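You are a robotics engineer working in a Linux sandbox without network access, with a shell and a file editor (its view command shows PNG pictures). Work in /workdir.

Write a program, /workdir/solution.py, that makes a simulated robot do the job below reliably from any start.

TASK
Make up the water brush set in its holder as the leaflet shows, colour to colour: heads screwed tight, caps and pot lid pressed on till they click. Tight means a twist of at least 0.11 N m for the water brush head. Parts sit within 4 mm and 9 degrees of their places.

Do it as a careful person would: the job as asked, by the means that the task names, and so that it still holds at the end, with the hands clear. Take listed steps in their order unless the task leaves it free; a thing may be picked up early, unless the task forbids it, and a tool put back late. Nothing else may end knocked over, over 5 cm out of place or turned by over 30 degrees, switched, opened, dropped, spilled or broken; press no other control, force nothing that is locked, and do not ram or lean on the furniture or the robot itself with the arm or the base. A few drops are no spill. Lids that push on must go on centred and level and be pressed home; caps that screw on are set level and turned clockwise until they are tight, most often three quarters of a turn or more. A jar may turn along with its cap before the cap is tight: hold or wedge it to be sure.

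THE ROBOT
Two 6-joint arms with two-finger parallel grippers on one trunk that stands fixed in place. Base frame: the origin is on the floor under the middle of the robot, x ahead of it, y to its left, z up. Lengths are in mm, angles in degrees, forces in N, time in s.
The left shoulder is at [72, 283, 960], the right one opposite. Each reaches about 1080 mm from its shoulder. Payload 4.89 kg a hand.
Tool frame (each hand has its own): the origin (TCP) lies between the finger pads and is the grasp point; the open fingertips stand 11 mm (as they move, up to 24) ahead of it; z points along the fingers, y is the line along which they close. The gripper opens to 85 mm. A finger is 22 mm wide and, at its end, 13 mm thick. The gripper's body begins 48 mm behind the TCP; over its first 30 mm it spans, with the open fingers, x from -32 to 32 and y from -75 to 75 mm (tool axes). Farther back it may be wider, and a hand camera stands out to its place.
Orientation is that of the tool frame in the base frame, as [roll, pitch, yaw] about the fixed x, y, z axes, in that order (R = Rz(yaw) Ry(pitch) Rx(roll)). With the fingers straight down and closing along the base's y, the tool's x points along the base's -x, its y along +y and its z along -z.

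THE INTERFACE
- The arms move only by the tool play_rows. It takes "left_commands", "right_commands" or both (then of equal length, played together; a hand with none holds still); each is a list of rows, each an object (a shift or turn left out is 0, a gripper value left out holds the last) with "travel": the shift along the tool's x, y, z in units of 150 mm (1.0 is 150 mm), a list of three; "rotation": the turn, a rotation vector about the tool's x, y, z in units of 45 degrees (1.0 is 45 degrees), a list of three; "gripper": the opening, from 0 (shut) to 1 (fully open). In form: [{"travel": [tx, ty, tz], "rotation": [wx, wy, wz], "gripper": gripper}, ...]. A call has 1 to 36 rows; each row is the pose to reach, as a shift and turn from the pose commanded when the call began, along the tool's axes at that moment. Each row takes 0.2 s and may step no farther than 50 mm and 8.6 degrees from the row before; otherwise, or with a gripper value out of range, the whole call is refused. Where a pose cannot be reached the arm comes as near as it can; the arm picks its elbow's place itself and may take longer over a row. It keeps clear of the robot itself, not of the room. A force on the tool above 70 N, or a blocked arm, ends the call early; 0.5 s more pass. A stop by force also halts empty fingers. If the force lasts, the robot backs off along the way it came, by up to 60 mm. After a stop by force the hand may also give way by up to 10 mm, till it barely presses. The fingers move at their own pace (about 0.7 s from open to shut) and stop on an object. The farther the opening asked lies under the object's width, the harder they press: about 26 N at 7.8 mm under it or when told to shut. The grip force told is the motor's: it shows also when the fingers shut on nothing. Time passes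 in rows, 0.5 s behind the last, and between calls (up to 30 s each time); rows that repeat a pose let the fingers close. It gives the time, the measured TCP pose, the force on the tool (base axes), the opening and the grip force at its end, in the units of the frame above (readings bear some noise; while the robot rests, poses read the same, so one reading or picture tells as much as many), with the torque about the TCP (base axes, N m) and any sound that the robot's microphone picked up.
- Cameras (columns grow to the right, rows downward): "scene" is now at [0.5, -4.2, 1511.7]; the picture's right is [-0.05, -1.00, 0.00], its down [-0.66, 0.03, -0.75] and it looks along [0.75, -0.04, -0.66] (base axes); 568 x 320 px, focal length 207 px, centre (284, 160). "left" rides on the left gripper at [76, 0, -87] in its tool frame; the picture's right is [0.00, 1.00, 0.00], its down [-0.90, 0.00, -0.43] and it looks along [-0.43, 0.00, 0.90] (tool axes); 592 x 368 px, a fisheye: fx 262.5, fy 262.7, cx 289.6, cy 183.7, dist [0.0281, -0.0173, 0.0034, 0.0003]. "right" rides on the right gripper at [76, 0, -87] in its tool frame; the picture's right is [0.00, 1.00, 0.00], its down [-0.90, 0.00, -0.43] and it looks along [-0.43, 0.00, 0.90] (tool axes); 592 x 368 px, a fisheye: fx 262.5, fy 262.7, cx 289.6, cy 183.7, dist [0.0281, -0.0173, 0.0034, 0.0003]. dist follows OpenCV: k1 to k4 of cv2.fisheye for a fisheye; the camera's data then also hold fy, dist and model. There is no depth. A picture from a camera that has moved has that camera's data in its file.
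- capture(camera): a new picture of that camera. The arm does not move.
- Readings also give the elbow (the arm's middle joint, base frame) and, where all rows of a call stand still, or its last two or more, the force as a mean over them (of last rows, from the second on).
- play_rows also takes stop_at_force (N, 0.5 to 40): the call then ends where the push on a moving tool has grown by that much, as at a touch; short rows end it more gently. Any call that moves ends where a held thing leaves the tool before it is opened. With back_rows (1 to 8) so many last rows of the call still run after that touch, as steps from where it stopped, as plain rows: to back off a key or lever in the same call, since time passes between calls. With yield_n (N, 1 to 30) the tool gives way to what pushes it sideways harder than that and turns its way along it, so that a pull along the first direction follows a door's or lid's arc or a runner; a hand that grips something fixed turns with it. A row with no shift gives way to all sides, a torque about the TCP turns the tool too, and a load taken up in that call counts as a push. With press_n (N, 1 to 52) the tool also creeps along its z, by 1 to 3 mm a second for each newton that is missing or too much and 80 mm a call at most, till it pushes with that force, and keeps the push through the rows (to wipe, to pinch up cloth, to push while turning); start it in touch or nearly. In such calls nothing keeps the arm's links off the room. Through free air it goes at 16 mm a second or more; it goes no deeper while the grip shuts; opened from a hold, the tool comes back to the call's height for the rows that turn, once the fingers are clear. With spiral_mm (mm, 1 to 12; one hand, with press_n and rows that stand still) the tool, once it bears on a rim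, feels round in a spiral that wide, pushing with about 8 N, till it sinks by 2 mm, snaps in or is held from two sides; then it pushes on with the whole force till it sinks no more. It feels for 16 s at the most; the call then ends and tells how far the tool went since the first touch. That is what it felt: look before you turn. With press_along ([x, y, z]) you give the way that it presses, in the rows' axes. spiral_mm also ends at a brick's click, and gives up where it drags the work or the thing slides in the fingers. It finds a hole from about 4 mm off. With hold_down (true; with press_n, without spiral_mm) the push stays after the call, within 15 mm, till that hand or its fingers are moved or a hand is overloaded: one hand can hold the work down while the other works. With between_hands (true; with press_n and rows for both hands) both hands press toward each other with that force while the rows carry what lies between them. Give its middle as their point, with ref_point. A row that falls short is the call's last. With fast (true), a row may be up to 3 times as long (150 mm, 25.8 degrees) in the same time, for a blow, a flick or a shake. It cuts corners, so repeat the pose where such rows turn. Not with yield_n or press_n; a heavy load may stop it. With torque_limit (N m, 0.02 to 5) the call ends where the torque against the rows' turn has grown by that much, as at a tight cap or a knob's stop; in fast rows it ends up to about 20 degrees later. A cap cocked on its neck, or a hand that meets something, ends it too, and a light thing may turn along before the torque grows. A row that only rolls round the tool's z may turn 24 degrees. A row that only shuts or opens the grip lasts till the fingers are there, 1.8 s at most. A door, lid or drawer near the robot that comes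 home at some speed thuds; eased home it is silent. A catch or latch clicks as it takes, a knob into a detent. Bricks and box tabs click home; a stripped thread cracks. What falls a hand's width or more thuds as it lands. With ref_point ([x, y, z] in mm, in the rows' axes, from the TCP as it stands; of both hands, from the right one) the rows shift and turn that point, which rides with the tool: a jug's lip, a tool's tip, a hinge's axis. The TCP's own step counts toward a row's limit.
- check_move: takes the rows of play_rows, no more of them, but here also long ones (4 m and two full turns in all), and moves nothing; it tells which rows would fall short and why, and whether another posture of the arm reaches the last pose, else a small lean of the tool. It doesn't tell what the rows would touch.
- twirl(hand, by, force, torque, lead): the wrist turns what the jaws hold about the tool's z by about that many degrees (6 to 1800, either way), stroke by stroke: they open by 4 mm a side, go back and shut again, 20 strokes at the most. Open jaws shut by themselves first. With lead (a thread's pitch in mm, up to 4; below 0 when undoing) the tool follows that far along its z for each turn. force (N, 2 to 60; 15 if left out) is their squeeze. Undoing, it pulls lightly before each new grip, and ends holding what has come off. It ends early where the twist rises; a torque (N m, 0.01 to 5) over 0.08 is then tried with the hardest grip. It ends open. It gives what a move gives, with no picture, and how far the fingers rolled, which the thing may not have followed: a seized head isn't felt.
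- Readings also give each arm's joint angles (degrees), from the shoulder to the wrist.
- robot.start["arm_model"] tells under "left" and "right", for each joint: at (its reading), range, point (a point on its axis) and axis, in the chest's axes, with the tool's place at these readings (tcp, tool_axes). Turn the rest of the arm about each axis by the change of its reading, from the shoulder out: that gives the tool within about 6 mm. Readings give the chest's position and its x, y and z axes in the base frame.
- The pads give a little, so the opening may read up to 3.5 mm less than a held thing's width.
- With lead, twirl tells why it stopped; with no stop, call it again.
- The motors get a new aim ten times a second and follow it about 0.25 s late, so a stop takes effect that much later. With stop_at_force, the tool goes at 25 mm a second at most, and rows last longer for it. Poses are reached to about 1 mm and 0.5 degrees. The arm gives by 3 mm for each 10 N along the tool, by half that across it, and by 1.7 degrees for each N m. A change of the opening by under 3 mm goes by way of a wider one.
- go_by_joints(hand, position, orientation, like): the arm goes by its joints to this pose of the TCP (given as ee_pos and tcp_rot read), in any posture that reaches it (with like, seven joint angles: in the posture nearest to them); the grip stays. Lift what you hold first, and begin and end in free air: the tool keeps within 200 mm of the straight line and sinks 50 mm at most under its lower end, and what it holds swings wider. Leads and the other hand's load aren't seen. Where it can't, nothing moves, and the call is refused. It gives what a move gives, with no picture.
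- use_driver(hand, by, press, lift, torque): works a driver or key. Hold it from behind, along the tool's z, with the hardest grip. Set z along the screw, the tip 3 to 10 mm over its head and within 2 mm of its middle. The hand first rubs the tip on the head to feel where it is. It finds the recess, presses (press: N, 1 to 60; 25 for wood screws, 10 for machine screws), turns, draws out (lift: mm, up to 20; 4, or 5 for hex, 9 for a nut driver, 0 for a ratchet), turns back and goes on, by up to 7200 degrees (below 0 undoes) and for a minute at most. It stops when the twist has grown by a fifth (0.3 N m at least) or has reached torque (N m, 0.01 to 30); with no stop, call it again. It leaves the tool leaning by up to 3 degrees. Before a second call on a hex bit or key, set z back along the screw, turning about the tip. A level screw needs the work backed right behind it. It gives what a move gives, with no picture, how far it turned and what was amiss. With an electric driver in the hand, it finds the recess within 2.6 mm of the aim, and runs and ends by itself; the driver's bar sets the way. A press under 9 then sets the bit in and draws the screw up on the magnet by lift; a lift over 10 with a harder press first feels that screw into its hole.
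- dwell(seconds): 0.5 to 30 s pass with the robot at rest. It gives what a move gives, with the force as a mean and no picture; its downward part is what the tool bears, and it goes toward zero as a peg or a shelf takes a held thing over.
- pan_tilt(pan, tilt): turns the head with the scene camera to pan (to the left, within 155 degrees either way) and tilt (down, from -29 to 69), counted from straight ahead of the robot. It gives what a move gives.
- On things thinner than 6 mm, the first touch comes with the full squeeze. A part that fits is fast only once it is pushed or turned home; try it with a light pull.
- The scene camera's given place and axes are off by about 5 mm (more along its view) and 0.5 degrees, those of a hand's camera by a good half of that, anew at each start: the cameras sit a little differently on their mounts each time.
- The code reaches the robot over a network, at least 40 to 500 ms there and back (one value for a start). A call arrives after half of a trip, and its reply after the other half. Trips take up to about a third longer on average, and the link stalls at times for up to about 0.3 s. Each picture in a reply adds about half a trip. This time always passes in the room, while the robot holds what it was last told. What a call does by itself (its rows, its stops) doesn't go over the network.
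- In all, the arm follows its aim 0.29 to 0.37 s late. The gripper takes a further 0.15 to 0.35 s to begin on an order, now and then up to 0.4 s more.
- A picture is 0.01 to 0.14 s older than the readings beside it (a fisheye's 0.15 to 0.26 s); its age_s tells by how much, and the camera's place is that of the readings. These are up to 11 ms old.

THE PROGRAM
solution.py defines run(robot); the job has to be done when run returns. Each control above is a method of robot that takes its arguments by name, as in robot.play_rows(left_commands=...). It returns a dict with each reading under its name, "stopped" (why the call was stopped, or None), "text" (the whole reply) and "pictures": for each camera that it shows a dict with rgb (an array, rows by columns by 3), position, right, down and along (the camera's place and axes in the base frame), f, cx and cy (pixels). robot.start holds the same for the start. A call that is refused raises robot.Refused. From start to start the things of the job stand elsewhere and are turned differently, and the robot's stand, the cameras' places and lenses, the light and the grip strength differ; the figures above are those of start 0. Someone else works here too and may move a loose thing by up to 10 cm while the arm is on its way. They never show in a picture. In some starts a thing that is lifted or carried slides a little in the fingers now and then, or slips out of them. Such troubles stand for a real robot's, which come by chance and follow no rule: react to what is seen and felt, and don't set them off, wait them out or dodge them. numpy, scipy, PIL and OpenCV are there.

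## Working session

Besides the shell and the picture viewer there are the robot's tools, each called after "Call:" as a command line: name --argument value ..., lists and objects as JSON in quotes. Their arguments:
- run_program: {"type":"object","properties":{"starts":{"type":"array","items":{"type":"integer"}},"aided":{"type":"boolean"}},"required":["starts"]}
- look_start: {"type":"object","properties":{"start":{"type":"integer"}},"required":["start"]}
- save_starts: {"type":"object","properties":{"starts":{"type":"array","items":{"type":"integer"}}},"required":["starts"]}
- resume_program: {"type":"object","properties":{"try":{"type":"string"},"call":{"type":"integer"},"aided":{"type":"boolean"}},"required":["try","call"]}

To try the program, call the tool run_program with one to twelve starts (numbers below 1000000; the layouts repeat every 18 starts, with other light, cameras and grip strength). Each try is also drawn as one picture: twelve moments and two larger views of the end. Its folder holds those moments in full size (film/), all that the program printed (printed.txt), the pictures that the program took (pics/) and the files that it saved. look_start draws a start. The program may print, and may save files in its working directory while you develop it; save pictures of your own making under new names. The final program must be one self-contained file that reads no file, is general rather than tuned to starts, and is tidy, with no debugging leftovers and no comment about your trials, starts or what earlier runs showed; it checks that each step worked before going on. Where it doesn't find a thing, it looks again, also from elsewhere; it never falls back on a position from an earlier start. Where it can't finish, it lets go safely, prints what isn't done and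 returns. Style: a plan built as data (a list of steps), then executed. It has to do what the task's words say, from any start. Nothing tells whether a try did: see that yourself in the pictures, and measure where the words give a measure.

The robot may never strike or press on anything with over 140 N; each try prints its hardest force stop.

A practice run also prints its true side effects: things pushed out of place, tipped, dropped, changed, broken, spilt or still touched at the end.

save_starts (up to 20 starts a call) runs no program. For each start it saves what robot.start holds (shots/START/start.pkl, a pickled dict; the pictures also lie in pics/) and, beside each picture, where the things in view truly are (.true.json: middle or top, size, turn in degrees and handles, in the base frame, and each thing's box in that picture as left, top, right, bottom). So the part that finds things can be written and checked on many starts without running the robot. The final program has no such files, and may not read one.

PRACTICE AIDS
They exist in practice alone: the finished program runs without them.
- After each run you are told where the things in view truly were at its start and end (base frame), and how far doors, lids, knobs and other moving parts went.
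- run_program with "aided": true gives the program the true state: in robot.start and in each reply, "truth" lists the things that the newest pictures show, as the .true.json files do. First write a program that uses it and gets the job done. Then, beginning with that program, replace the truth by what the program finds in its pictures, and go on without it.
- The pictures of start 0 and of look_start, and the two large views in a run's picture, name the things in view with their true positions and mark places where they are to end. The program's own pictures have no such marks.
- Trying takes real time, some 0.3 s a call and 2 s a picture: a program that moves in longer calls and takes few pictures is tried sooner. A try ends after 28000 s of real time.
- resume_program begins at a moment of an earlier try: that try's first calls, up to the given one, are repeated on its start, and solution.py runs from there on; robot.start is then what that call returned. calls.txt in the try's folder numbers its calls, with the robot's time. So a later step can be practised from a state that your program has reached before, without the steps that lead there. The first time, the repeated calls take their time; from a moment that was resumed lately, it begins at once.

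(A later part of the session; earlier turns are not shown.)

```bash
cd /workdir && cat src/c_vision.py src/d_find.py
```

```text
# ---------------------------------------------------------------- pictures

CAMERA_MOUNT = pose((76.3, 0, -86.5), turn(-25.5 * Y) @ turn(90 * Z))


def disc(radius):
    return cv2.getStructuringElement(cv2.MORPH_ELLIPSE, (2 * radius + 1,) * 2)


def rounded_out(tint):
    """The tint with the hollows of its small blobs filled, as where a tip hides a collar."""
    filled = tint.copy()
    for blob in cv2.findContours(np.uint8(tint > 0.4), cv2.RETR_EXTERNAL, cv2.CHAIN_APPROX_SIMPLE)[0]:
        hull = cv2.convexHull(blob)
        if 20 < cv2.contourArea(hull) < 1200:
            cv2.fillConvexPoly(filled, hull, 1)
    return filled


class Camera:
    """A hand's camera. Its mount is measured on the holder."""

    def __init__(self):
        self.mount = CAMERA_MOUNT


class View:
    """A picture from a hand's camera, with the hand's pose."""

    def __init__(self, camera, picture, tool, gap):
        self.camera, self.lens, self.tool = camera, picture, tool
        self.rgb = cv2.GaussianBlur(picture["rgb"].astype(np.float32), (0, 0), 0.6)
        self.clear = self.unobstructed(gap)
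        shown = self.rgb[self.clear > 0]
        white = np.median(shown[shown.sum(1) >= np.median(shown.sum(1))], 0) + 1
        balanced = self.rgb * white.mean() / white
        red, green, blue = np.moveaxis(balanced / (balanced.sum(2, keepdims=True) + 20), 2, 0)
        excess = {"blue": blue - np.maximum(red, green) - 0.05, "green": green - np.maximum(red, blue) - 0.02,
                  "red": red - 1.7 * green + 0.7 * np.minimum(blue, red) - 0.17,
                  "yellow": np.minimum(red, green) - blue - 0.18}
        self.tint = {colour: np.clip(amount / 0.1, 0, 1) for colour, amount in excess.items()}
        self.shade = {colour: rounded_out(tint) for colour, tint in self.tint.items()}

    @property
    def pose(self):
        return self.tool @ self.camera.mount

    def unobstructed(self, gap):
        """A mask of the pixels that show neither the hand nor the rim of the lens."""
        mask = np.zeros(self.rgb.shape[:2], np.uint8)
        cv2.circle(mask, (int(self.lens["cx"]), int(self.lens["cy"])), int(1.1 * self.lens["f"]), 1, -1)
        mask[[0, -1]] = 0
        for box in finger_boxes(gap) + [PALM_BOX]:
            corners = self.project(carry(self.tool, box_corners(*box)))
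            cv2.fillConvexPoly(mask, cv2.convexHull(corners.round().astype(np.int32)), 0)
        return cv2.erode(mask, disc(3)).astype(np.float32)

    def compare_with_table(self, table_points):
        """Adds layers that tell how much lighter than the table a pixel is, and how unlike it."""
        pixels = self.project(table_points)
        shown = sample(self.rgb, pixels)[sample(self.clear, pixels) > 0.5]
        ratio = np.log((self.rgb + 12) / (np.median(shown if len(shown) > 200 else self.rgb.reshape(-1, 3), 0) + 12))
        light = ratio.mean(2)
        cast = np.linalg.norm(ratio - light[..., None], axis=2)
        self.shade.update(light=light, foreign=np.clip(np.maximum(cast / 0.08 - 1, -light / 0.3 - 2.7), 0, 1))

    def project(self, points):
        x, y, z = np.moveaxis(carry(inverse(self.pose), points), -1, 0)
        radius = np.hypot(x, y) + 1e-9
        angle = np.minimum(np.arctan2(radius, z), 1.5)
        scale = angle * np.polyval([*self.lens["dist"][::-1], 1], angle ** 2) / radius
        return np.stack([self.lens["f"] * scale * x + self.lens["cx"],
                         self.lens["fy"] * scale * y + self.lens["cy"]], -1)

    def ray(self, pixel):
        lens = self.lens
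        matrix = np.array([[lens["f"], 0, lens["cx"]], [0, lens["fy"], lens["cy"]], [0, 0, 1]])
        flat = cv2.fisheye.undistortPoints(vec([pixel]), matrix, vec(*lens["dist"]))
        return self.pose[:3, :3] @ np.r_[flat.ravel(), 1]


def sample(image, pixels):
    """The image's values at these pixels; 0 outside of it."""
    flat = pixels.reshape(-1, 2).astype(np.float32)
    padded = np.resize(flat, (len(flat) // 512 + 1, 512, 2))
    values = cv2.remap(image, padded, None, cv2.INTER_LINEAR)
    return values.reshape(-1, *image.shape[2:])[:len(flat)].reshape(pixels.shape[:-1] + image.shape[2:])


def consensus(views, colours, points):
    """How far the views that see these points agree that they have these colours; near views count more."""
    total, weights = 0, 2e-6
    for view in views:
        pixels = view.project(points)
        weight = (sample(view.clear, pixels) / ((points - view.pose[:3, 3]) ** 2).sum(-1))[..., None]
        total = total + weight * sample(np.dstack([view.shade[c] for c in colours]), pixels).reshape(
            *points.shape[:-1], -1)
        weights = weights + weight
    return total / weights


def outline(view, points):
    """Points along a convex body's outline, their pixels, and the outward normals there."""
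    local = carry(inverse(view.pose), points)
    if local[:, 2].min() < 20:
        return None
    hull = cv2.convexHull(np.float32(1000 * local[:, :2] / local[:, 2:]), returnPoints=False).ravel()
    corners = points[np.r_[hull, hull[0]]]
    run = np.r_[0, np.cumsum(np.linalg.norm(np.diff(view.project(corners), axis=0), axis=1))]
    marks = np.linspace(0, run[-1], int(np.clip(run[-1] / 3, 16, 100)), endpoint=False) + 0.1
    at, ahead = (np.stack([np.interp(marks + lead, run, c) for c in corners.T], 1) for lead in (0, 0.05))
    pixels = view.project(at)
    tangents = unit(view.project(ahead) - pixels)
    return at, pixels, tangents[:, ::-1] * (1, -1)


def find_edges(view, points, contrast, reach):
    """Looks for a body's outline within reach pixels of where it is expected.

    Gives the outline points in plain view, how their pixels move outward per mm, and how far
    out the edge lies (NaN where there is none)."""
    traced = outline(view, points)
    if traced is None:
        return np.empty((0, 3)), np.empty((0, 3)), np.empty(0)
    at, pixels, normals = traced
    steps = np.arange(-reach - 2.5, reach + 2.6, 0.5)
    lines = pixels[:, None] + normals[:, None] * steps[:, None]
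    rgb, steps = sample(view.rgb, lines), steps[1:-1]
    change = rgb[:, :-2] - rgb[:, 2:]
    fall = change @ CONTRAST[contrast]
    window = (fall * (1 - 0.04 * np.abs(steps)))[:, 4:-4].argmax(1)[:, None] + np.arange(9)
    fall, change = np.take_along_axis(fall, window, 1), np.take_along_axis(change, window[..., None], 1)
    mass = (change * change[:, 2:7].sum(1, keepdims=True)).sum(2)
    mass = np.maximum(mass - 0.5 * mass.max(1, keepdims=True), 0) + 1e-6
    miss = (mass * steps[window]).sum(1) / mass.sum(1)
    miss[fall[:, 4] < np.maximum(6, 0.9 * fall.max(1))] = np.nan
    slope = ((view.project(at[:, None] + 0.1 * np.eye(3)) - pixels[:, None]) * normals[:, None]).sum(2) / 0.1
    visible = sample(view.clear, lines[:, 4:-4]).min(1) > 0.5
    return at[visible], slope[visible], miss[visible]


FREE, SLIDING = (8, 8, 8, 8, 8, 8), (8, 8, 0.01, 0.01, 0.01, 8)


def screw(twist, centre):
    """The motion that turns by twist[3:] about centre and shifts by twist[:3]."""
    rotation = turn(twist[3:])
    return pose(centre - rotation @ centre + twist[:3], rotation)


def leverage(points, slope, centre):
    return np.c_[slope, np.radians(np.cross(points - centre, slope))]


def fit(patches, where, views, play, axes=np.eye(3), cameras=(), reaches=(7, 5, 4, 3, 2, 2)):
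    """Moves a thing until the outlines of its patches lie on the edges in the views.

    play holds how far it may be expected to shift along and turn about the axes. The mounts of
    the cameras that are listed are adjusted too. Gives the pose and the share of the outlines
    that matches, or None for the share if too little of them is in view."""
    sizes = [6] * (1 + len(cameras)) + [len({contrast for _, contrast in patches})]
    swell_of = {contrast: sum(sizes[:-1]) + i for i, contrast in enumerate(sorted({c for _, c in patches}))}
    stiffness = 1 / np.r_[play, [4, 4, 4, 0.6, 0.6, 0.6] * len(cameras), [0.15] * sizes[-1]] ** 2
    total, middle = np.zeros(sum(sizes)), np.vstack([points for points, _ in patches]).mean(0)
    for reach in reaches:
        centre, rows, misses = carry(where, middle), [], []
        for view, (points, contrast) in product(views, patches):
            at, slope, miss = find_edges(view, carry(where, points), contrast, reach)
            row = np.zeros((len(at), len(total)))
            row[:, :6] = leverage(at @ axes, slope @ axes, centre @ axes)
            if view.camera in cameras:
                first = 6 + 6 * cameras.index(view.camera)
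                row[:, first:first + 6] = -leverage(carry(inverse(view.pose), at), slope @ view.pose[:3, :3], 0)
            row[:, swell_of[contrast]] = 1
            rows.append(row)
            misses.append(miss - total[swell_of[contrast]])
        rows, misses = np.vstack(rows), np.concatenate(misses)
        if len(misses) < 12:
            return where, None
        seen = np.isfinite(misses)
        rows, gaps, step = rows[seen], misses[seen], np.zeros(len(total))
        for scale in (reach / 2, reach / 3, reach / 4):
            weighted = rows.T / (1 + ((gaps - rows @ step) / scale) ** 2)
            step = np.linalg.solve(weighted @ rows + np.diag(stiffness), weighted @ gaps - stiffness * total)
        total += step
        where = screw(np.r_[axes @ step[:3], axes @ step[3:6]], centre) @ where
        for i, camera in enumerate(cameras):
            camera.mount = camera.mount @ screw(step[6 + 6 * i:12 + 6 * i], np.zeros(3))
    return where, np.exp(-(gaps - rows @ step) ** 2).sum() / len(misses)


# ---------------------------------------------------------------- finding things

@dataclass
class Holder:
    pose: np.ndarray
    colours: tuple

    @property
    def patches(self):
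        return list(zip(LABELS, self.colours)) + [(hole, "dark") for hole in HOLES]


def spot_holder(view):
    """Finds the row of three labels; their spacing tells how far away it is."""
    middles = np.array([label.mean(0) for label in LABELS])
    on_label = [(x, y, 0) for x, y in product((-4, 4), (-10, 0, 10))]
    beside = [(0, -22.5, 0), (0, 22.5, 0), (14, -10, 0), (14, 10, 0), (-13, 0, 0)]
    probes = (middles - middles[1])[:, None] + (on_label + beside)
    tints = np.dstack([view.tint[colour] for colour in COLOURS])
    blobs = [cv2.connectedComponentsWithStats(np.uint8(view.tint[colour] > 0.5)) for colour in COLOURS]
    rays = [view.ray(centre) for _, _, stats, centres in blobs
            for centre in centres[1:][stats[1:, cv2.CC_STAT_AREA] > 25]]
    spots = np.array([view.pose[:3, 3] - ray * drop / min(ray[2], -0.1)
                      for ray in rays for drop in np.geomspace(170, 520, 45)])
    best_score, holder = 0.5, None
    for rotation in (turn(yaw * Z) for yaw in range(-40, 41, 5) if rays):
        seen = sample(tints, view.project(spots[:, None, None] + probes @ rotation.T))
        inside, outside = seen[:, :, :len(on_label)].mean(2), seen[:, :, len(on_label):].max(3).mean((1, 2))
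        order = inside.argmax(2)
        scores = (inside.max(2).mean(1) - outside) * (np.sort(order) == (0, 1, 2)).all(1)
        best = scores.argmax()
        if scores[best] > best_score:
            best_score = scores[best]
            holder = Holder(pose(spots[best], rotation) @ pose(-middles[1]), tuple(COLOURS[i] for i in order[best]))
    if holder:
        holder.pose, match = fit(holder.patches, holder.pose, [view], (20, 20, 20, 0.01, 0.01, 5))
        if match and match > 0.5:
            return holder
    return None


def calibrate(holder, views):
    """Measures the holder's pose and the cameras' mounts together."""
    cameras = list(dict.fromkeys(view.camera for view in views))
    holder.pose, match = fit(holder.patches, holder.pose, views, (10, 10, 10, 0.01, 0.01, 3),
                             cameras=cameras, reaches=(9, 8, 6, 4, 3, 2, 2, 2))
    return match


def along(axis, middle, kind):
    """The pose of a part whose body has this middle and this axis, its wide side level."""
    side = unit(np.cross(axis, Z)) if abs(axis[2]) < 0.99 else Y
    return pose(middle - axis * kind.body_length / 2, np.c_[np.cross(side, axis), side, axis])


def tip_shows(kind, where, views):
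    """From -1 to 1: how much less yellow than its sides the place of the part's pale tip is."""
    heights = np.linspace(kind.body_length + 3, (kind.body_length + kind.length) / 2 + 2, 4)
    middle, total, weights = carry(where, heights[:, None] * Z), 0, 1e-12
    for view in views:
        sight = middle[0] - view.pose[:3, 3]
        side = np.cross(where[:3, 2], unit(sight))
        pixels = view.project(middle + unit(side) * vec(0, -7, 7)[:, None, None])
        on, left, right = np.log(sample(view.rgb, pixels) + 12) @ CONTRAST["blue"]
        weight = sample(view.clear, pixels).min() * (side @ side) ** 2 / (sight @ sight)
        total, weights = total + weight * np.clip(10 * on - 5 * (left + right), -1, 1).mean(), weights + weight
    return total / weights


def nearest_views(views, point, count=7):
    showing = [view for view in views if sample(view.clear, view.project(point[None]))[0] > 0.5]
    return sorted(showing, key=lambda view: np.linalg.norm(view.pose[:3, 3] - point))[:count]


def peaks(scores, points, apart, least, count=3):
    """Index pairs (shape, point) of the best scores, at points that lie apart."""
    found = []
    while len(found) < count and scores.size and scores.max() > least:
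        found.append(np.unravel_index(scores.argmax(), scores.shape))
        scores = np.where(np.linalg.norm(points - points[found[-1][1]], axis=1) < apart, least, scores)
    return found


def resting(kind, where, support):
    """The pose nearest to where at which the part stands or lies flat on a support of this height."""
    middle, axis = carry(where, kind.body_length / 2 * Z), where[:3, 2]
    if axis[2] > 0.7:
        return pose((*middle[:2], support))
    return along(unit(axis * (1, 1, 0)), vec(*middle[:2], support + kind.depth / 2), kind)


class Survey:
    """What a set of views tells about the table top round the holder."""

    PITCH, LOW, HIGH = 3.0, vec(-270, -360, 0), vec(120, 420, 78)
    LAYERS = COLOURS + ("yellow",)
    AXES = [Z] + [turn(yaw * Z) @ turn(tilt * Y) @ X for yaw in range(0, 180, 12) for tilt in (0, -20, 20, -45, 45)]
    FAIR_MATCH, GOOD_MATCH = 0.4, 0.65

    def __init__(self, holder, views):
        self.views, self.holder = views, holder
        self.origin = carry(holder.pose, -HOLDER_HEIGHT * Z) + self.LOW
        self.cubes = self.grid(self.PITCH, np.arange(0, self.HIGH[2], self.PITCH))
        self.agreed = dict(zip(self.LAYERS, np.moveaxis(consensus(views, self.LAYERS, self.cubes), -1, 0)))
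        for colour in self.LAYERS:
            self.take_out(colour, holder.pose, HOLDER_SOLIDS[0])
        apron = carry(holder.pose, [(x, y, -HOLDER_HEIGHT) for x in range(-180, -40, 5) for y in range(-220, 220, 5)])
        for view in views:
            view.compare_with_table(apron)
        self.board = self.locate_board()

    def grid(self, pitch, heights):
        steps = [np.arange(0, span, pitch) for span in (self.HIGH - self.LOW)[:2]]
        return self.origin + np.stack(np.meshgrid(*steps, heights, indexing="ij"), -1)

    def level(self, layer, height, pitch):
        """The points of a level grid, and the views' consensus on a layer there."""
        points = self.grid(pitch, [height])[:, :, 0]
        return points, consensus(self.views, [layer], points)[..., 0]

    def take_out(self, colour, where, body):
        cells = np.nonzero(self.agreed[colour] > 0.1)
        local = carry(inverse(where), self.cubes[cells])
        self.agreed[colour][cells] *= ((local < body.min(0) - 2) | (local > body.max(0) + 2)).any(1)

    def colour_at(self, colour, points):
        cells = np.moveaxis(np.int32((points - self.origin) / self.PITCH + 0.5), -1, 0)
        flat = np.ravel_multi_index(tuple(cells), self.cubes.shape[:3], mode="clip")
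        return self.agreed[colour].flat[flat] * (points[..., 2] > self.origin[2])

    def support_under(self, point):
        """The height of the table, the peg board or the holder, whichever lies under the point."""
        for where, box in ((self.holder.pose, HOLDER_SOLIDS[0]), (self.board, BOARD)):
            if where is not None:
                local = carry(inverse(where), point)
                if ((local > box.min(0)) & (local < box.max(0)))[:2].all():
                    return where[2, 3] + box[:, 2].max()
        return self.origin[2]

    def colour_guesses(self, kind, colour):
        """Rival poses for each likely place: one with colour inside of the body and none around it."""
        smooth = ndimage.uniform_filter(self.agreed[colour], 3) * (self.cubes[..., 2] > self.origin[2] + 5)
        middles = self.cubes[(smooth > 0.2) & (smooth > 0.93 * ndimage.maximum_filter(smooth, 5))]
        length, radius, spokes = kind.body_length, kind.width / 2, solid([(0, 1)])[::6]
        heights = np.linspace(4, length - 4, int(length / 20) + 2)[:, None, None] * Z
        axes, scores = self.AXES if kind in (BARREL, CAP) else [Z], []
        for axis in axes:
            inside, around, ends = (
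                self.colour_at(colour, middles[:, None, None] + carry(along(axis, 0, kind), probes)).mean(1)
                for probes in (heights + (radius - 4) * spokes, heights + (radius + 6) * spokes,
                               vec([-5 * Z, (length + 5) * Z])))
            scores.append(inside.mean(1) - 0.4 * around.mean(1) - 0.2 * around.max(1) - 0.2 * ends.mean(1))
        for axis, middle in peaks(np.array(scores), middles, max(14, length / 2), 0.05, count=12):
            axis, middle = axes[axis], middles[middle]
            if kind is HEAD:
                views = nearest_views(self.views, middle)
                lying = [along(toward(heading), middle, kind) for heading in range(0, 360, 12)]
                yield [along(Z, middle, kind), max(lying, key=lambda p: tip_shows(kind, p, views))]
            else:
                yield [along(way, middle, kind) for way in (axis, -axis) if way[2] > -0.9]

    def pot_guesses(self):
        """The likely poses: a light ring round a darker inside."""
        radii = 1.5 * np.hypot(*np.mgrid[-15:16, -15:16])
        rim, inside = np.abs(radii - 20.7) < 1.3, np.abs(radii - 16) < 2
        for base in (0, BOARD_TOP, HOLDER_HEIGHT + RECESS[2], HOLDER_HEIGHT):
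            points, light = self.level("light", base + POT.length, 1.5)
            scores = cv2.filter2D(light, -1, rim / rim.sum() - inside / inside.sum())
            points = points.reshape(-1, 3)
            for _, best in peaks(scores.reshape(1, -1), points, 25, 0.05, count=4):
                yield [pose(points[best] - POT.length * Z)]

    def rate(self, part, where, match, views):
        """How well a fitted pose explains the views."""
        kind, score = part.kind, match or 0
        if kind.tip is not None:
            score *= 0.8 + 0.3 * tip_shows(kind, where, views) + 0.15 * (kind is HEAD) * where[2, 2]
        if kind is not POT:
            probes = solid([(height, kind.depth / 2 - 3) for height in np.linspace(3, kind.body_length - 3, 6)])
            score *= min(self.colour_at(part.colour, carry(where, probes)).mean() / 0.35, 1)
        return score

    def locate(self, part):
        """The pose at which the part matches the views best, or None. Flat on its support is likeliest."""
        kind, best = part.kind, (self.FAIR_MATCH, None)
        for rivals in self.pot_guesses() if kind is POT else self.colour_guesses(kind, part.colour):
            middle = carry(rivals[0], kind.body_length / 2 * Z)
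            views = nearest_views(self.views, middle)
            for guess in rivals if len(views) > 1 else []:
                free, free_match = fit(part.patches, guess, views, FREE)
                flat = resting(kind, free, self.support_under(carry(free, kind.body_length / 2 * Z)))
                flat, flat_match = fit(part.patches, flat, views, SLIDING, reaches=(4, 3, 2, 2))
                if DEBUG: print('     ', part, free[:3, 3], free[:3, 2], round(self.rate(part, free, free_match, views), 2), round(self.rate(part, flat, flat_match, views), 2))  #DEV
                best = max(best, (self.rate(part, free, free_match, views) - 0.15, free),
                           (self.rate(part, flat, flat_match, views), flat), key=lambda rival: rival[0])
            if best[0] > self.GOOD_MATCH:
                break
        self.score = best[0]  #DEV
        if best[1] is not None and kind is not POT:
            self.take_out(part.colour, best[1], kind.body)
        return best[1]

    def locate_board(self):
        """The peg board is a dark oblong with a lighter surround."""
        points, light = self.level("light", BOARD_TOP, self.PITCH)
        offsets = self.PITCH * np.moveaxis(np.mgrid[-30:31, -30:31, 0:1], 0, -1)[:, :, 0]
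        turns, scores = [turn(yaw * Z) for yaw in range(-90, 90, 6)], []
        for rotation in turns:
            beyond = (np.abs(offsets @ rotation) - BOARD.max(0))[..., :2].max(2)
            inside, around = beyond < -2, np.abs(beyond - 6) < 4
            scores.append(cv2.filter2D(np.clip(light + 1, 0, 1), -1, around / around.sum() - inside / inside.sum(),
                                       borderType=cv2.BORDER_CONSTANT).ravel())
        points = points.reshape(-1, 3)
        for rotation, middle in peaks(np.array(scores), points, 40, 0.3):
            guess = pose(points[middle] - BOARD_TOP * Z, turns[rotation])
            where, match = fit([(BOARD, "dark")], guess, self.views, SLIDING)
            if match and match > self.FAIR_MATCH:
                return where
        return None

    def strangers(self, known):
        """The points covered by each larger thing on the table that is not among the known solids."""
        points, foreign = self.level("foreign", 14, self.PITCH)
        explained = np.zeros(foreign.shape, np.uint8)
        for body in known:
            cv2.fillConvexPoly(explained, cv2.convexHull(np.int32((body - self.origin)[:, 1::-1] / self.PITCH)), 1)
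        mask = np.uint8(foreign > 0.55) & (1 - cv2.dilate(explained, disc(3)))
        mask[points[..., 0] > self.holder.pose[0, 3] + 30] = 0
        solid_part = cv2.dilate(cv2.morphologyEx(mask, cv2.MORPH_OPEN, disc(3)), disc(18))
        count, labels, stats, _ = cv2.connectedComponentsWithStats(cv2.dilate(mask & solid_part, disc(4)))
        inland = (stats[:, cv2.CC_STAT_TOP] > 0) & (stats[:, cv2.CC_STAT_LEFT] > 0)
        blobs = [points[(labels == i) & (mask > 0)] for i in range(1, count) if inland[i]]
        return [blob for blob in blobs if len(blob) * self.PITCH ** 2 > 700]
```

```bash
cd /workdir && cat dev/lib.py dev/t2.py dev/mont2.py; echo ------; cat solution.py; ls runs/*; ls shots/0 shots/0/*; ls start0 start0/*
```

```text
import glob,pickle,time,sys,numpy as np,cv2
from PIL import Image
for f in sorted(glob.glob('/workdir/src/[a-z]_*.py')): exec(compile(open(f).read(),f,'exec'))
S=[1,2,3,4,5,6,8,9,12,13,14,15]
np.set_printoptions(precision=2,suppress=True,linewidth=200)
def load(s,f=None):
    D=pickle.load(open(f or f'/workdir/runs/014_start{s}/data.pkl','rb'))
    cams={'left':Camera(),'right':Camera()}
    return D,cams,[View(cams[d['cam']],d['pic'],d['tool'],d['gap']) for d in D]
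def draw(view,items,scale=1,mask=False):
    im=view.lens['rgb'].copy()
    if mask: im[view.clear<.5]//=2; im[view.clear<.5,2]+=80
    im=cv2.resize(im,None,fx=scale,fy=scale,interpolation=cv2.INTER_CUBIC)
    for pts in items:
        o=outline(view,pts)
        if o is not None:
            for u in (o[1]+.5)*scale-.5:
                if 0<=u[0]<im.shape[1]-1 and 0<=u[1]<im.shape[0]-1: im[int(round(u[1])),int(round(u[0]))]=(255,0,255)
    return im[::-1,::-1]
def sheet(ims,n=3,name='/workdir/pics/t.png'):
    ims=list(ims); ims+= [ims[0]*0]*(-len(ims)%n)
    Image.fromarray(np.vstack([np.hstack(ims[i:i+n]) for i in range(0,len(ims),n)])).save(name)
DEBUG=False
def truth_of(D):
    T={}
    for d in D:
        for t in d['truth']:
            if not any(u['name']==t['name'] and np.linalg.norm(np.subtract(u['centre'],t['centre']))<4 for u in T.values()): T[len(T)]=t
    return list(T.values())
NAMES={'barrel':'water brush barrel','head':'water brush head','cap':'water brush cap','lid':'water pot lid','pot':'water pot'}
def compare(part,where,T):
    c=carry(where,part.kind.length/2*Z)
    t=min((t for t in T if t['name']==NAMES[part.kind.name]),key=lambda t:np.linalg.norm(c-t['centre']))
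    tilt=np.degrees(np.arccos(where[2,2]))
    dy=(bearing(where[:,2])-t['yaw']-90+180)%360-180 if t['tilt']>45 else 0
    return c-t['centre'],round(tilt-t['tilt'],1),round(dy,1)
def crop(view,part,where,size=44,scale=4,reach=3,extra=()):
    c=view.project(carry(where,part.kind.length/2*Z)); o=np.round(c-size/2)
    M=np.float32([[scale,0,-scale*o[0]+(scale-1)/2],[0,scale,-scale*o[1]+(scale-1)/2]])
    im=cv2.warpAffine(view.lens['rgb'],M,(size*scale,)*2,flags=cv2.INTER_CUBIC)
    def dot(u,col):
        u=np.round(M@[*u,1]).astype(int); cv2.rectangle(im,tuple(map(int,u)),tuple(map(int,u+1)),col,-1)
    for pts,con in part.patches:
        at,sl,miss=find_edges(view,carry(where,pts),con,reach)
        for a,g,m in zip(at,sl,miss):
            dot(view.project(a),(255,0,255) if np.isfinite(m) else (0,0,0))
            if np.isfinite(m): dot(view.project(a+g*m/(g@g)),(255,255,0))
    for pts in extra:
        o2=outline(view,carry(where,pts))
        if o2:
            for u in o2[1]: dot(u,(0,255,255))
    return im[::-1,::-1]
def true_pose(t,kind):
    ax=Z if t['tilt']<5 else toward(t['yaw']+90)
    return along(ax,np.array(t['centre'])-ax*(kind.length-kind.body_length)/2,kind)
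def colour_of(t,kind,V):
    if kind in(LID,POT): return 'yellow'
    return COLOURS[consensus(V,COLOURS,np.array([carry(true_pose(t,kind),kind.body_length/2*Z)]))[0].argmax()]
def nearest(V,p,n):
    ok=[v for v in V if sample(v.clear,v.project(p[None]))[0]>.5]
    return sorted(ok,key=lambda v:np.linalg.norm(v.pose[:3,3]-p))[:n]
exec(open('dev/lib.py').read())
DEBUG=len(sys.argv)>1; ims=[]
for s in [int(a) for a in sys.argv[1:]] or S:
    D,cams,V=load(s); t=time.time(); T=truth_of(D)
    h=spot_holder(V[0]); calibrate(h,V); t1=time.time()
    sv=Survey(h,V); t2=time.time(); known=[carry(h.pose,b) for b in HOLDER_SOLIDS]; sc=[]
    for part in [Part(k,c) for k in (BARREL,CAP,HEAD) for c in COLOURS]+[Part(LID,'yellow'),Part(POT,'white')]:
        w=part.pose=sv.locate(part); sc.append(sv.score)
        if w is None: print(s,part,'NONE'); continue
        known+=part.solids
        e=compare(part,w,T)
        if DEBUG or np.abs(e[0][:2]).max()>1 or abs(e[0][2])>2 or abs(e[1])>4 or abs(e[2])>4: print(s,part,round(sv.score,2),*e)
    t3=time.time(); b=sv.board; tb=[t for t in T if t['name']=='peg board'][0]
    known.append(carry(b,BOARD)); st=sv.strangers(known)
    print(s,np.array(sc),(b[:3,3]-tb['centre'])[:2],round((bearing(b[:,0])-tb['yaw'])%180-90,1),'times',np.diff([t,t1,t2,t3,time.time()]).round(),flush=True)
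    g=sv.grid(1.25,[10])[:,:,0]
    for v in V:
        for i in range(3): v.shade[i]=v.rgb[...,i]
    im=np.uint8(np.clip(consensus(V,[0,1,2],g),0,255)).copy()
    px=lambda P: np.int32((P-sv.origin)[:,1::-1]/1.25)
    for k in known: cv2.polylines(im,[cv2.convexHull(px(k))],True,(255,0,255))
    for k in st: cv2.polylines(im,[cv2.convexHull(px(k))],True,(0,255,255))
    ims.append(im[::-1,::-1])
sheet(ims,3)
import sys,pickle,numpy as np
from PIL import Image, ImageDraw
D=pickle.load(open(sys.argv[1],'rb')); idx=[int(a) for a in sys.argv[2:]] or range(len(D))
n=len(idx); W=Image.new('RGB',(592*min(3,n),368*((n+2)//3)))
for k,i in enumerate(idx):
    d=D[i]; im=Image.fromarray(d['pic']['rgb']).rotate(180); ImageDraw.Draw(im).text((3,3),f"{i} {d['tag']} {d['cam']}",fill=(255,0,255)); W.paste(im,(592*(k%3),368*(k//3)))
W.save('/workdir/pics/t.png')
------
"""Makes up the water brush set: barrels, heads, caps, pot and lid, in the leaflet's order.

Lengths are in mm, angles in degrees, forces in N and torques in N m. A pose is a 4 x 4 matrix.
A part's own z runs from its foot to its top.
"""
from dataclasses import dataclass
from functools import lru_cache
from itertools import product

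import cv2
import numpy as np
from scipy.optimize import least_squares
from scipy.spatial.transform import Rotation


class Setback(Exception):
    """A step did not work; it may work after a fresh look."""


# ---------------------------------------------------------------- geometry

X, Y, Z = np.eye(3)
DOWN = np.diag([-1.0, 1.0, -1.0])


def vec(*values):
    return np.array(values, float)


def unit(v):
    return v / np.maximum(np.linalg.norm(v, axis=-1, keepdims=True), 1e-9)


def turn(axis_angle):
    return cv2.Rodrigues(np.radians(axis_angle))[0]


def turn_of(rotation):
    return Rotation.from_matrix(rotation).as_rotvec(degrees=True)


def pose(position=(0, 0, 0), rotation=np.eye(3)):
    matrix = np.eye(4)
    matrix[:3, :3], matrix[:3, 3] = rotation, position
    return matrix


def inverse(p):
    return pose(-p[:3, :3].T @ p[:3, 3], p[:3, :3].T)


def carry(p, points):
    """The points of a frame at pose p, in the outer frame."""
    return np.asarray(points, float) @ p[:3, :3].T + p[:3, 3]


def shifted(p, offset):
    return pose(p[:3, 3] + offset, p[:3, :3])


def swung(p, centre, angle):
    """Pose p turned about the vertical through centre."""
    rotation = turn(angle * Z)
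    return pose(centre - rotation @ centre, rotation) @ p


def bearing(v):
    return np.degrees(np.arctan2(v[1], v[0]))


def toward(heading):
    return vec(np.cos(np.radians(heading)), np.sin(np.radians(heading)), 0)


def attitude(heading, lean, camera_up=False):
    """Fingers down, then leant to point towards heading; they close on a level line."""
    return turn(heading * Z) @ turn(-lean * Y) @ DOWN @ turn(180.0 * camera_up * Z)


def lean_and_twist(rotation):
    axis = np.cross(-Z, rotation[:, 2])
    lean = unit(axis) * np.degrees(np.arctan2(np.linalg.norm(axis), -rotation[2, 2]))
    return lean, bearing((turn(-lean) @ rotation @ DOWN)[:, 0])


def box_corners(low, high):
    return np.array(list(product(*zip(low, high))), float)


# ---------------------------------------------------------------- the hands

FULL_GAP = 85.0
PAD_HALF_WIDTH = 11.0


def fingertip(gap):
    """How far the fingertips stand ahead of the TCP at this opening."""
    return np.sqrt(57.15 ** 2 - (gap / 2 - 6) ** 2) - 33


def hand_boxes(gap):
    """The hand's solid parts as boxes (low corner, high corner) in the tool frame."""
    half, tip = gap / 2, fingertip(gap)
    finger = [((-11, half, tip - 38), (11, half + 7, tip)),
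              ((-10, half + 7, tip - 38), (10, half + 13, tip - 6)),
              ((-13, half, tip - 56), (13, half + 16, tip - 36)),
              ((-11, half + 16, tip - 56), (11, half + 33, tip - 42)),
              ((-19, min(half, 8), -80), (19, half + 14, tip - 56)),
              ((-13, 60, -92), (13, 76, -34))]
    mirrored = [((a[0], -b[1], a[2]), (b[0], -a[1], b[2])) for a, b in finger]
    body = [((-32, -38, -98), (32, 38, -48)), ((-38, -38, -200), (38, 38, -98)),
            ((-56, -19, -121), (-30, 19, -80)), ((38, -13, -124), (97, 13, -80))]
    return finger + mirrored + body


@lru_cache(None)
def hand_skin(gap):
    """Points all over the hand's surface, closer together near the fingertips."""
    points = []
    for low, high in hand_boxes(gap):
        pitch = 4.0 if high[2] > -33 else 9.0
        grid = np.array(list(product(*(np.linspace(a, b, int((b - a) / pitch) + 2)
                                       for a, b in zip(low, high)))))
        points.append(grid[(np.isclose(grid, low) | np.isclose(grid, high)).any(1)])
    return np.vstack(points)


def pinch(point, heading, lean, width, camera_up=False):
    """The tool pose that puts the lowest edge of the pads on either side of point."""
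    corner = attitude(heading, lean) @ vec(PAD_HALF_WIDTH, 0, fingertip(width))
    return pose(point - corner, attitude(heading, lean, camera_up))


class Arm:
    """One arm: its readings, its reach and its moves."""

    MAX_ROWS, ROW_TURN = 36, 7.5
    MAX_ROLL, ELBOW_SPARE, WRIST_SPARE = 168.0, 8.0, 25.0

    def __init__(self, robot, name):
        self.robot, self.name, self.reply = robot, name, robot.start
        self.sounds = ""
        model = robot.start["arm_model"][name]
        chest = vec(*robot.start["chest position"])
        point, axis = np.array(model["point"]) + chest, np.array(model["axis"])
        tcp, across = model["tcp"] + chest, axis[1]
        wrist = point[5] + (tcp - point[5]) @ axis[5] * axis[5]
        self.root = vec(*point[0, :2], point[1, 2])
        self.sideways = (wrist - point[0]) @ across
        self.hand_length = np.linalg.norm(tcp - wrist)
        self.wrist_length = np.linalg.norm(wrist - point[5])
        self.span = sum(np.linalg.norm(np.cross(point[b] - point[a], across))
                        for a, b in ((1, 3), (3, 4)))
        self.rest = pose(self.root + vec(500, 0, 40), DOWN)

    def reading(self, what):
        return self.reply[f"{self.name}_{what}"]

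    @property
    def pose(self):
        rotation = Rotation.from_euler("xyz", self.reading("tcp_rot"), degrees=True)
        return pose(self.reading("ee_pos"), rotation.as_matrix())

    @property
    def gap(self):
        return self.reading("finger_gap")

    def posture(self, p):
        """The arm's bearing, its spare reach, its wrist's bend and its roll at tool pose p."""
        wrist = p[:3, 3] - self.hand_length * p[:3, 2] - self.root
        angle = bearing(wrist) - np.degrees(np.arcsin(self.sideways / np.hypot(*wrist[:2])))
        link = np.cross(p[:3, 2], toward(angle + 90))
        bend = np.degrees(np.arcsin(min(np.linalg.norm(link), 1)))
        link = unit(link)
        joint = wrist - self.wrist_length * link
        spare = self.span - np.hypot(joint @ toward(angle), joint[2])
        roll = np.degrees(np.arctan2(np.cross(p[:3, 0], link) @ p[:3, 2], -link @ p[:3, 0]))
        return angle, spare, bend, roll

    def reaches(self, *poses):
        return all(spare > self.ELBOW_SPARE and bend > self.WRIST_SPARE and abs(roll) < self.MAX_ROLL
                   for _, spare, bend, roll in map(self.posture, poses))

    def within_reach(self, p):
        """Pose p, drawn in towards the shoulder as far as needed."""
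        while self.posture(p)[1] < 3 * self.ELBOW_SPARE:
            p = shifted(p, -5 * toward(bearing(p[:3, 3] - self.root)))
        return p

    def line(self, start, goal, step):
        """Poses from start to goal, rolling the way that the wrist's range allows."""
        (lean0, twist0), (lean1, twist1) = lean_and_twist(start[:3, :3]), lean_and_twist(goal[:3, :3])
        before, after = self.posture(start), self.posture(goal)
        wanted = after[0] - before[0] - after[3] + before[3]
        twist = wanted + (twist1 - twist0 - wanted + 180) % 360 - 180
        travel = goal[:3, 3] - start[:3, 3]
        swing = np.linalg.norm(lean1 - lean0) + abs(twist)
        count = int(max(np.linalg.norm(travel) / step, swing / self.ROW_TURN)) + 1
        paces = np.ones(count) if count < 3 else np.r_[0.5, np.ones(count - 1), 0.5]
        return [pose(start[:3, 3] + t * travel,
                     turn(lean0 + t * (lean1 - lean0)) @ turn((twist0 + t * twist) * Z) @ DOWN)
                for t in np.cumsum(paces) / paces.sum()]

    def note(self, reply):
        self.reply = reply
        self.sounds += " " + str(reply.get("heard", ""))
        return reply["stopped"]

    def play(self, poses, gap=None, **options):
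        """Runs through the poses. Gives the reason if the move ended early."""
        for first in range(0, len(poses), self.MAX_ROWS):
            here = inverse(self.pose)
            rows = [{"travel": (step[:3, 3] / 150).tolist(), "rotation": (turn_of(step[:3, :3]) / 45).tolist()}
                    for step in (here @ p for p in poses[first:first + self.MAX_ROWS])]
            if gap is not None:
                rows[0]["gripper"] = gap / FULL_GAP
            stopped = self.note(self.robot.play_rows(**{f"{self.name}_commands": rows}, **options))
            if stopped:
                return stopped
        return None

    def move(self, goal, step=40.0, gap=None, settle=0):
        stopped = self.play(self.line(self.pose, goal, step) + [goal] * settle, gap)
        if stopped:
            raise Setback(f"the {self.name} arm was stopped: {stopped}")

    def trim(self, goal, point, tolerance=0.3):
        """Repeats a small move until this point of the tool frame is where goal puts it."""
        for _ in range(4):
            miss = carry(self.pose, point) - carry(goal, point)
            if np.linalg.norm(miss * (1, 1, 0.6)) < tolerance:
                return
            self.move(goal, step=10.0)

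    def feel(self, goal, force, step):
        """Moves towards goal until something pushes back. Tells whether something did."""
        return bool(self.play(self.line(self.pose, goal, step), stop_at_force=force))

    def grip(self, gap):
        self.note(self.robot.play_rows(**{f"{self.name}_commands": [{"gripper": gap / FULL_GAP}] * 2}))

    def wait(self):
        self.note(self.robot.dwell(seconds=0.5))
import pickle
def run(robot):
    arms={n:Arm(robot,n) for n in('left','right')}
    data=[]
    def snap(a,tag):
        o=robot.capture(camera=a.name); data.append(dict(tag=tag,cam=a.name,pic=o['pictures'][a.name],tool=a.pose,gap=a.gap,truth=o.get('truth')))
    L,R=arms['left'],arms['right']
    L.move(L.rest)
    R.move(pose((700,-20,1000),attitude(0,20)),settle=3); snap(R,'lookout')
    T=[t for t in data[0]['truth'] if t['name'] in('notched board','thick brush','thin brush')]
    nb=[t for t in T if t['name']=='notched board']
    H=vec(*nb[0]['centre'])+vec(93,-325,0) if nb else vec(890,-20,0); H[2]=776
    V={'right':[((-130,-200,130),0,5),((-90,-190,130),-80,0),((-60,-80,90),50,42),((-70,-50,110),85,0),((-90,-20,110),0,8)],
       'left':[((-130,290,130),0,5),((-90,200,130),80,0),((-60,10,90),-50,42),((-70,0,110),-85,0),((-130,130,130),0,5),((-60,-20,100),20,12)]}
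    for a in (R,L):
        for off,hd,ln in V[a.name]:
            a.move(a.within_reach(pose(H+off,attitude(hd,ln))),settle=3); snap(a,'survey')
        a.move(a.rest)
    pickle.dump(data,open('data.pkl','wb'))
    print(H,[(t['centre'],t['yaw'],t['size']) for d in data for t in d['truth'] if 'leaflet' in t['name']][:1])
runs/003_start0:
a0.pkl
a0.png
a1.pkl
a1.png
a2.pkl
a2.png
a3.pkl
a3.png
a4.pkl
a4.png
a5.pkl
a5.png
a6.pkl
a6.png
a7.pkl
a7.png
a8.pkl
a8.png
calls.txt
film.png
printed.txt
solution.py

runs/004_start0:
a0.pkl
a0.png
a1.pkl
a1.png
a2.pkl
a2.png
a3.pkl
a3.png
a4.pkl
a4.png
a5.pkl
a5.png
a6.pkl
a6.png
a7.pkl
a7.png
a8.pkl
a8.png
calls.txt
film.png
printed.txt
solution.py

runs/005_start0:
calls.txt
film.png
l0.pkl
l0.png
l1.pkl
l1.png
l10.pkl
l10.png
l11.pkl
l11.png
l12.pkl
l12.png
l2.pkl
l2.png
l3.pkl
l3.png
l4.pkl
l4.png
l5.pkl
l5.png
l6.pkl
l6.png
l7.pkl
l7.png
l8.pkl
l8.png
l9.pkl
l9.png
printed.txt
r0.pkl
r0.png
r1.pkl
r1.png
r10.pkl
r10.png
r11.pkl
r11.png
r12.pkl
r12.png
r2.pkl
r2.png
r3.pkl
r3.png
r4.pkl
r4.png
r5.pkl
r5.png
r6.pkl
r6.png
r7.pkl
r7.png
r8.pkl
r8.png
r9.pkl
r9.png
solution.py

runs/006_start0:
c0.pkl
c0.png
c1.pkl
c1.png
c2.pkl
c2.png
c3.pkl
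c3.png
c4.pkl
c4.png
c5.pkl
c5.png
c6.pkl
c6.png
c7.pkl
c7.png
calls.txt
film.png
printed.txt
solution.py

runs/007_start0:
calls.txt
d0.pkl
d0.png
d1.pkl
d1.png
d10.pkl
d10.png
d2.pkl
d2.png
d3.pkl
d3.png
d4.pkl
d4.png
d5.pkl
d5.png
d6.pkl
d6.png
d7.pkl
d7.png
d8.pkl
d8.png
d9.pkl
d9.png
film.png
printed.txt
solution.py

runs/008_start0:
calls.txt
e0.pkl
e0.png
e1.pkl
e1.png
e2.pkl
e2.png
e3.pkl
e3.png
e4.pkl
e4.png
e5.pkl
e5.png
e6.pkl
e6.png
e7.pkl
e7.png
film.png
printed.txt
solution.py

runs/009_start0:
calls.txt
film.png
printed.txt
solution.py

runs/010_start0:
calls.txt
film.png
printed.txt
solution.py

runs/011_start0:
calls.txt
film.png
printed.txt
solution.py

runs/012_start0:
calls.txt
f0.pkl
f0.png
f1.pkl
f1.png
f10.pkl
f10.png
f2.pkl
f2.png
f3.pkl
f3.png
f4.pkl
f4.png
f5.pkl
f5.png
f6.pkl
f6.png
f7.pkl
f7.png
f8.pkl
f8.png
f9.pkl
f9.png
film.png
printed.txt
solution.py

runs/013_start0:
calls.txt
film.png
g0.pkl
g0.png
g1.pkl
g1.png
g2.pkl
g2.png
g3.pkl
g3.png
g4.pkl
g4.png
g5.pkl
g5.png
printed.txt
solution.py

runs/014_start1:
calls.txt
data.pkl
film.png
printed.txt
solution.py

runs/014_start12:
calls.txt
data.pkl
film.png
printed.txt
solution.py

runs/014_start13:
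calls.txt
data.pkl
film.png
printed.txt
solution.py

runs/014_start14:
calls.txt
data.pkl
film.png
printed.txt
solution.py

runs/014_start15:
calls.txt
data.pkl
film.png
printed.txt
solution.py

runs/014_start2:
calls.txt
data.pkl
film.png
printed.txt
solution.py

runs/014_start3:
calls.txt
data.pkl
film.png
printed.txt
solution.py

runs/014_start4:
calls.txt
data.pkl
film.png
printed.txt
solution.py

runs/014_start5:
calls.txt
data.pkl
film.png
printed.txt
solution.py

runs/014_start6:
calls.txt
data.pkl
film.png
printed.txt
solution.py

runs/014_start8:
calls.txt
data.pkl
film.png
printed.txt
solution.py

runs/014_start9:
calls.txt
data.pkl
film.png
printed.txt
solution.py
shots/0/start.pkl

shots/0:
pics
start.pkl

shots/0/pics:
000_left.json
000_left.png
000_left.true.json
000_right.json
000_right.png
000_right.true.json
000_scene.json
000_scene.png
000_scene.true.json
start0:
pics

start0/pics:
000_left.json
000_left.png
000_right.json
000_right.png
000_scene.json
000_scene.png
```

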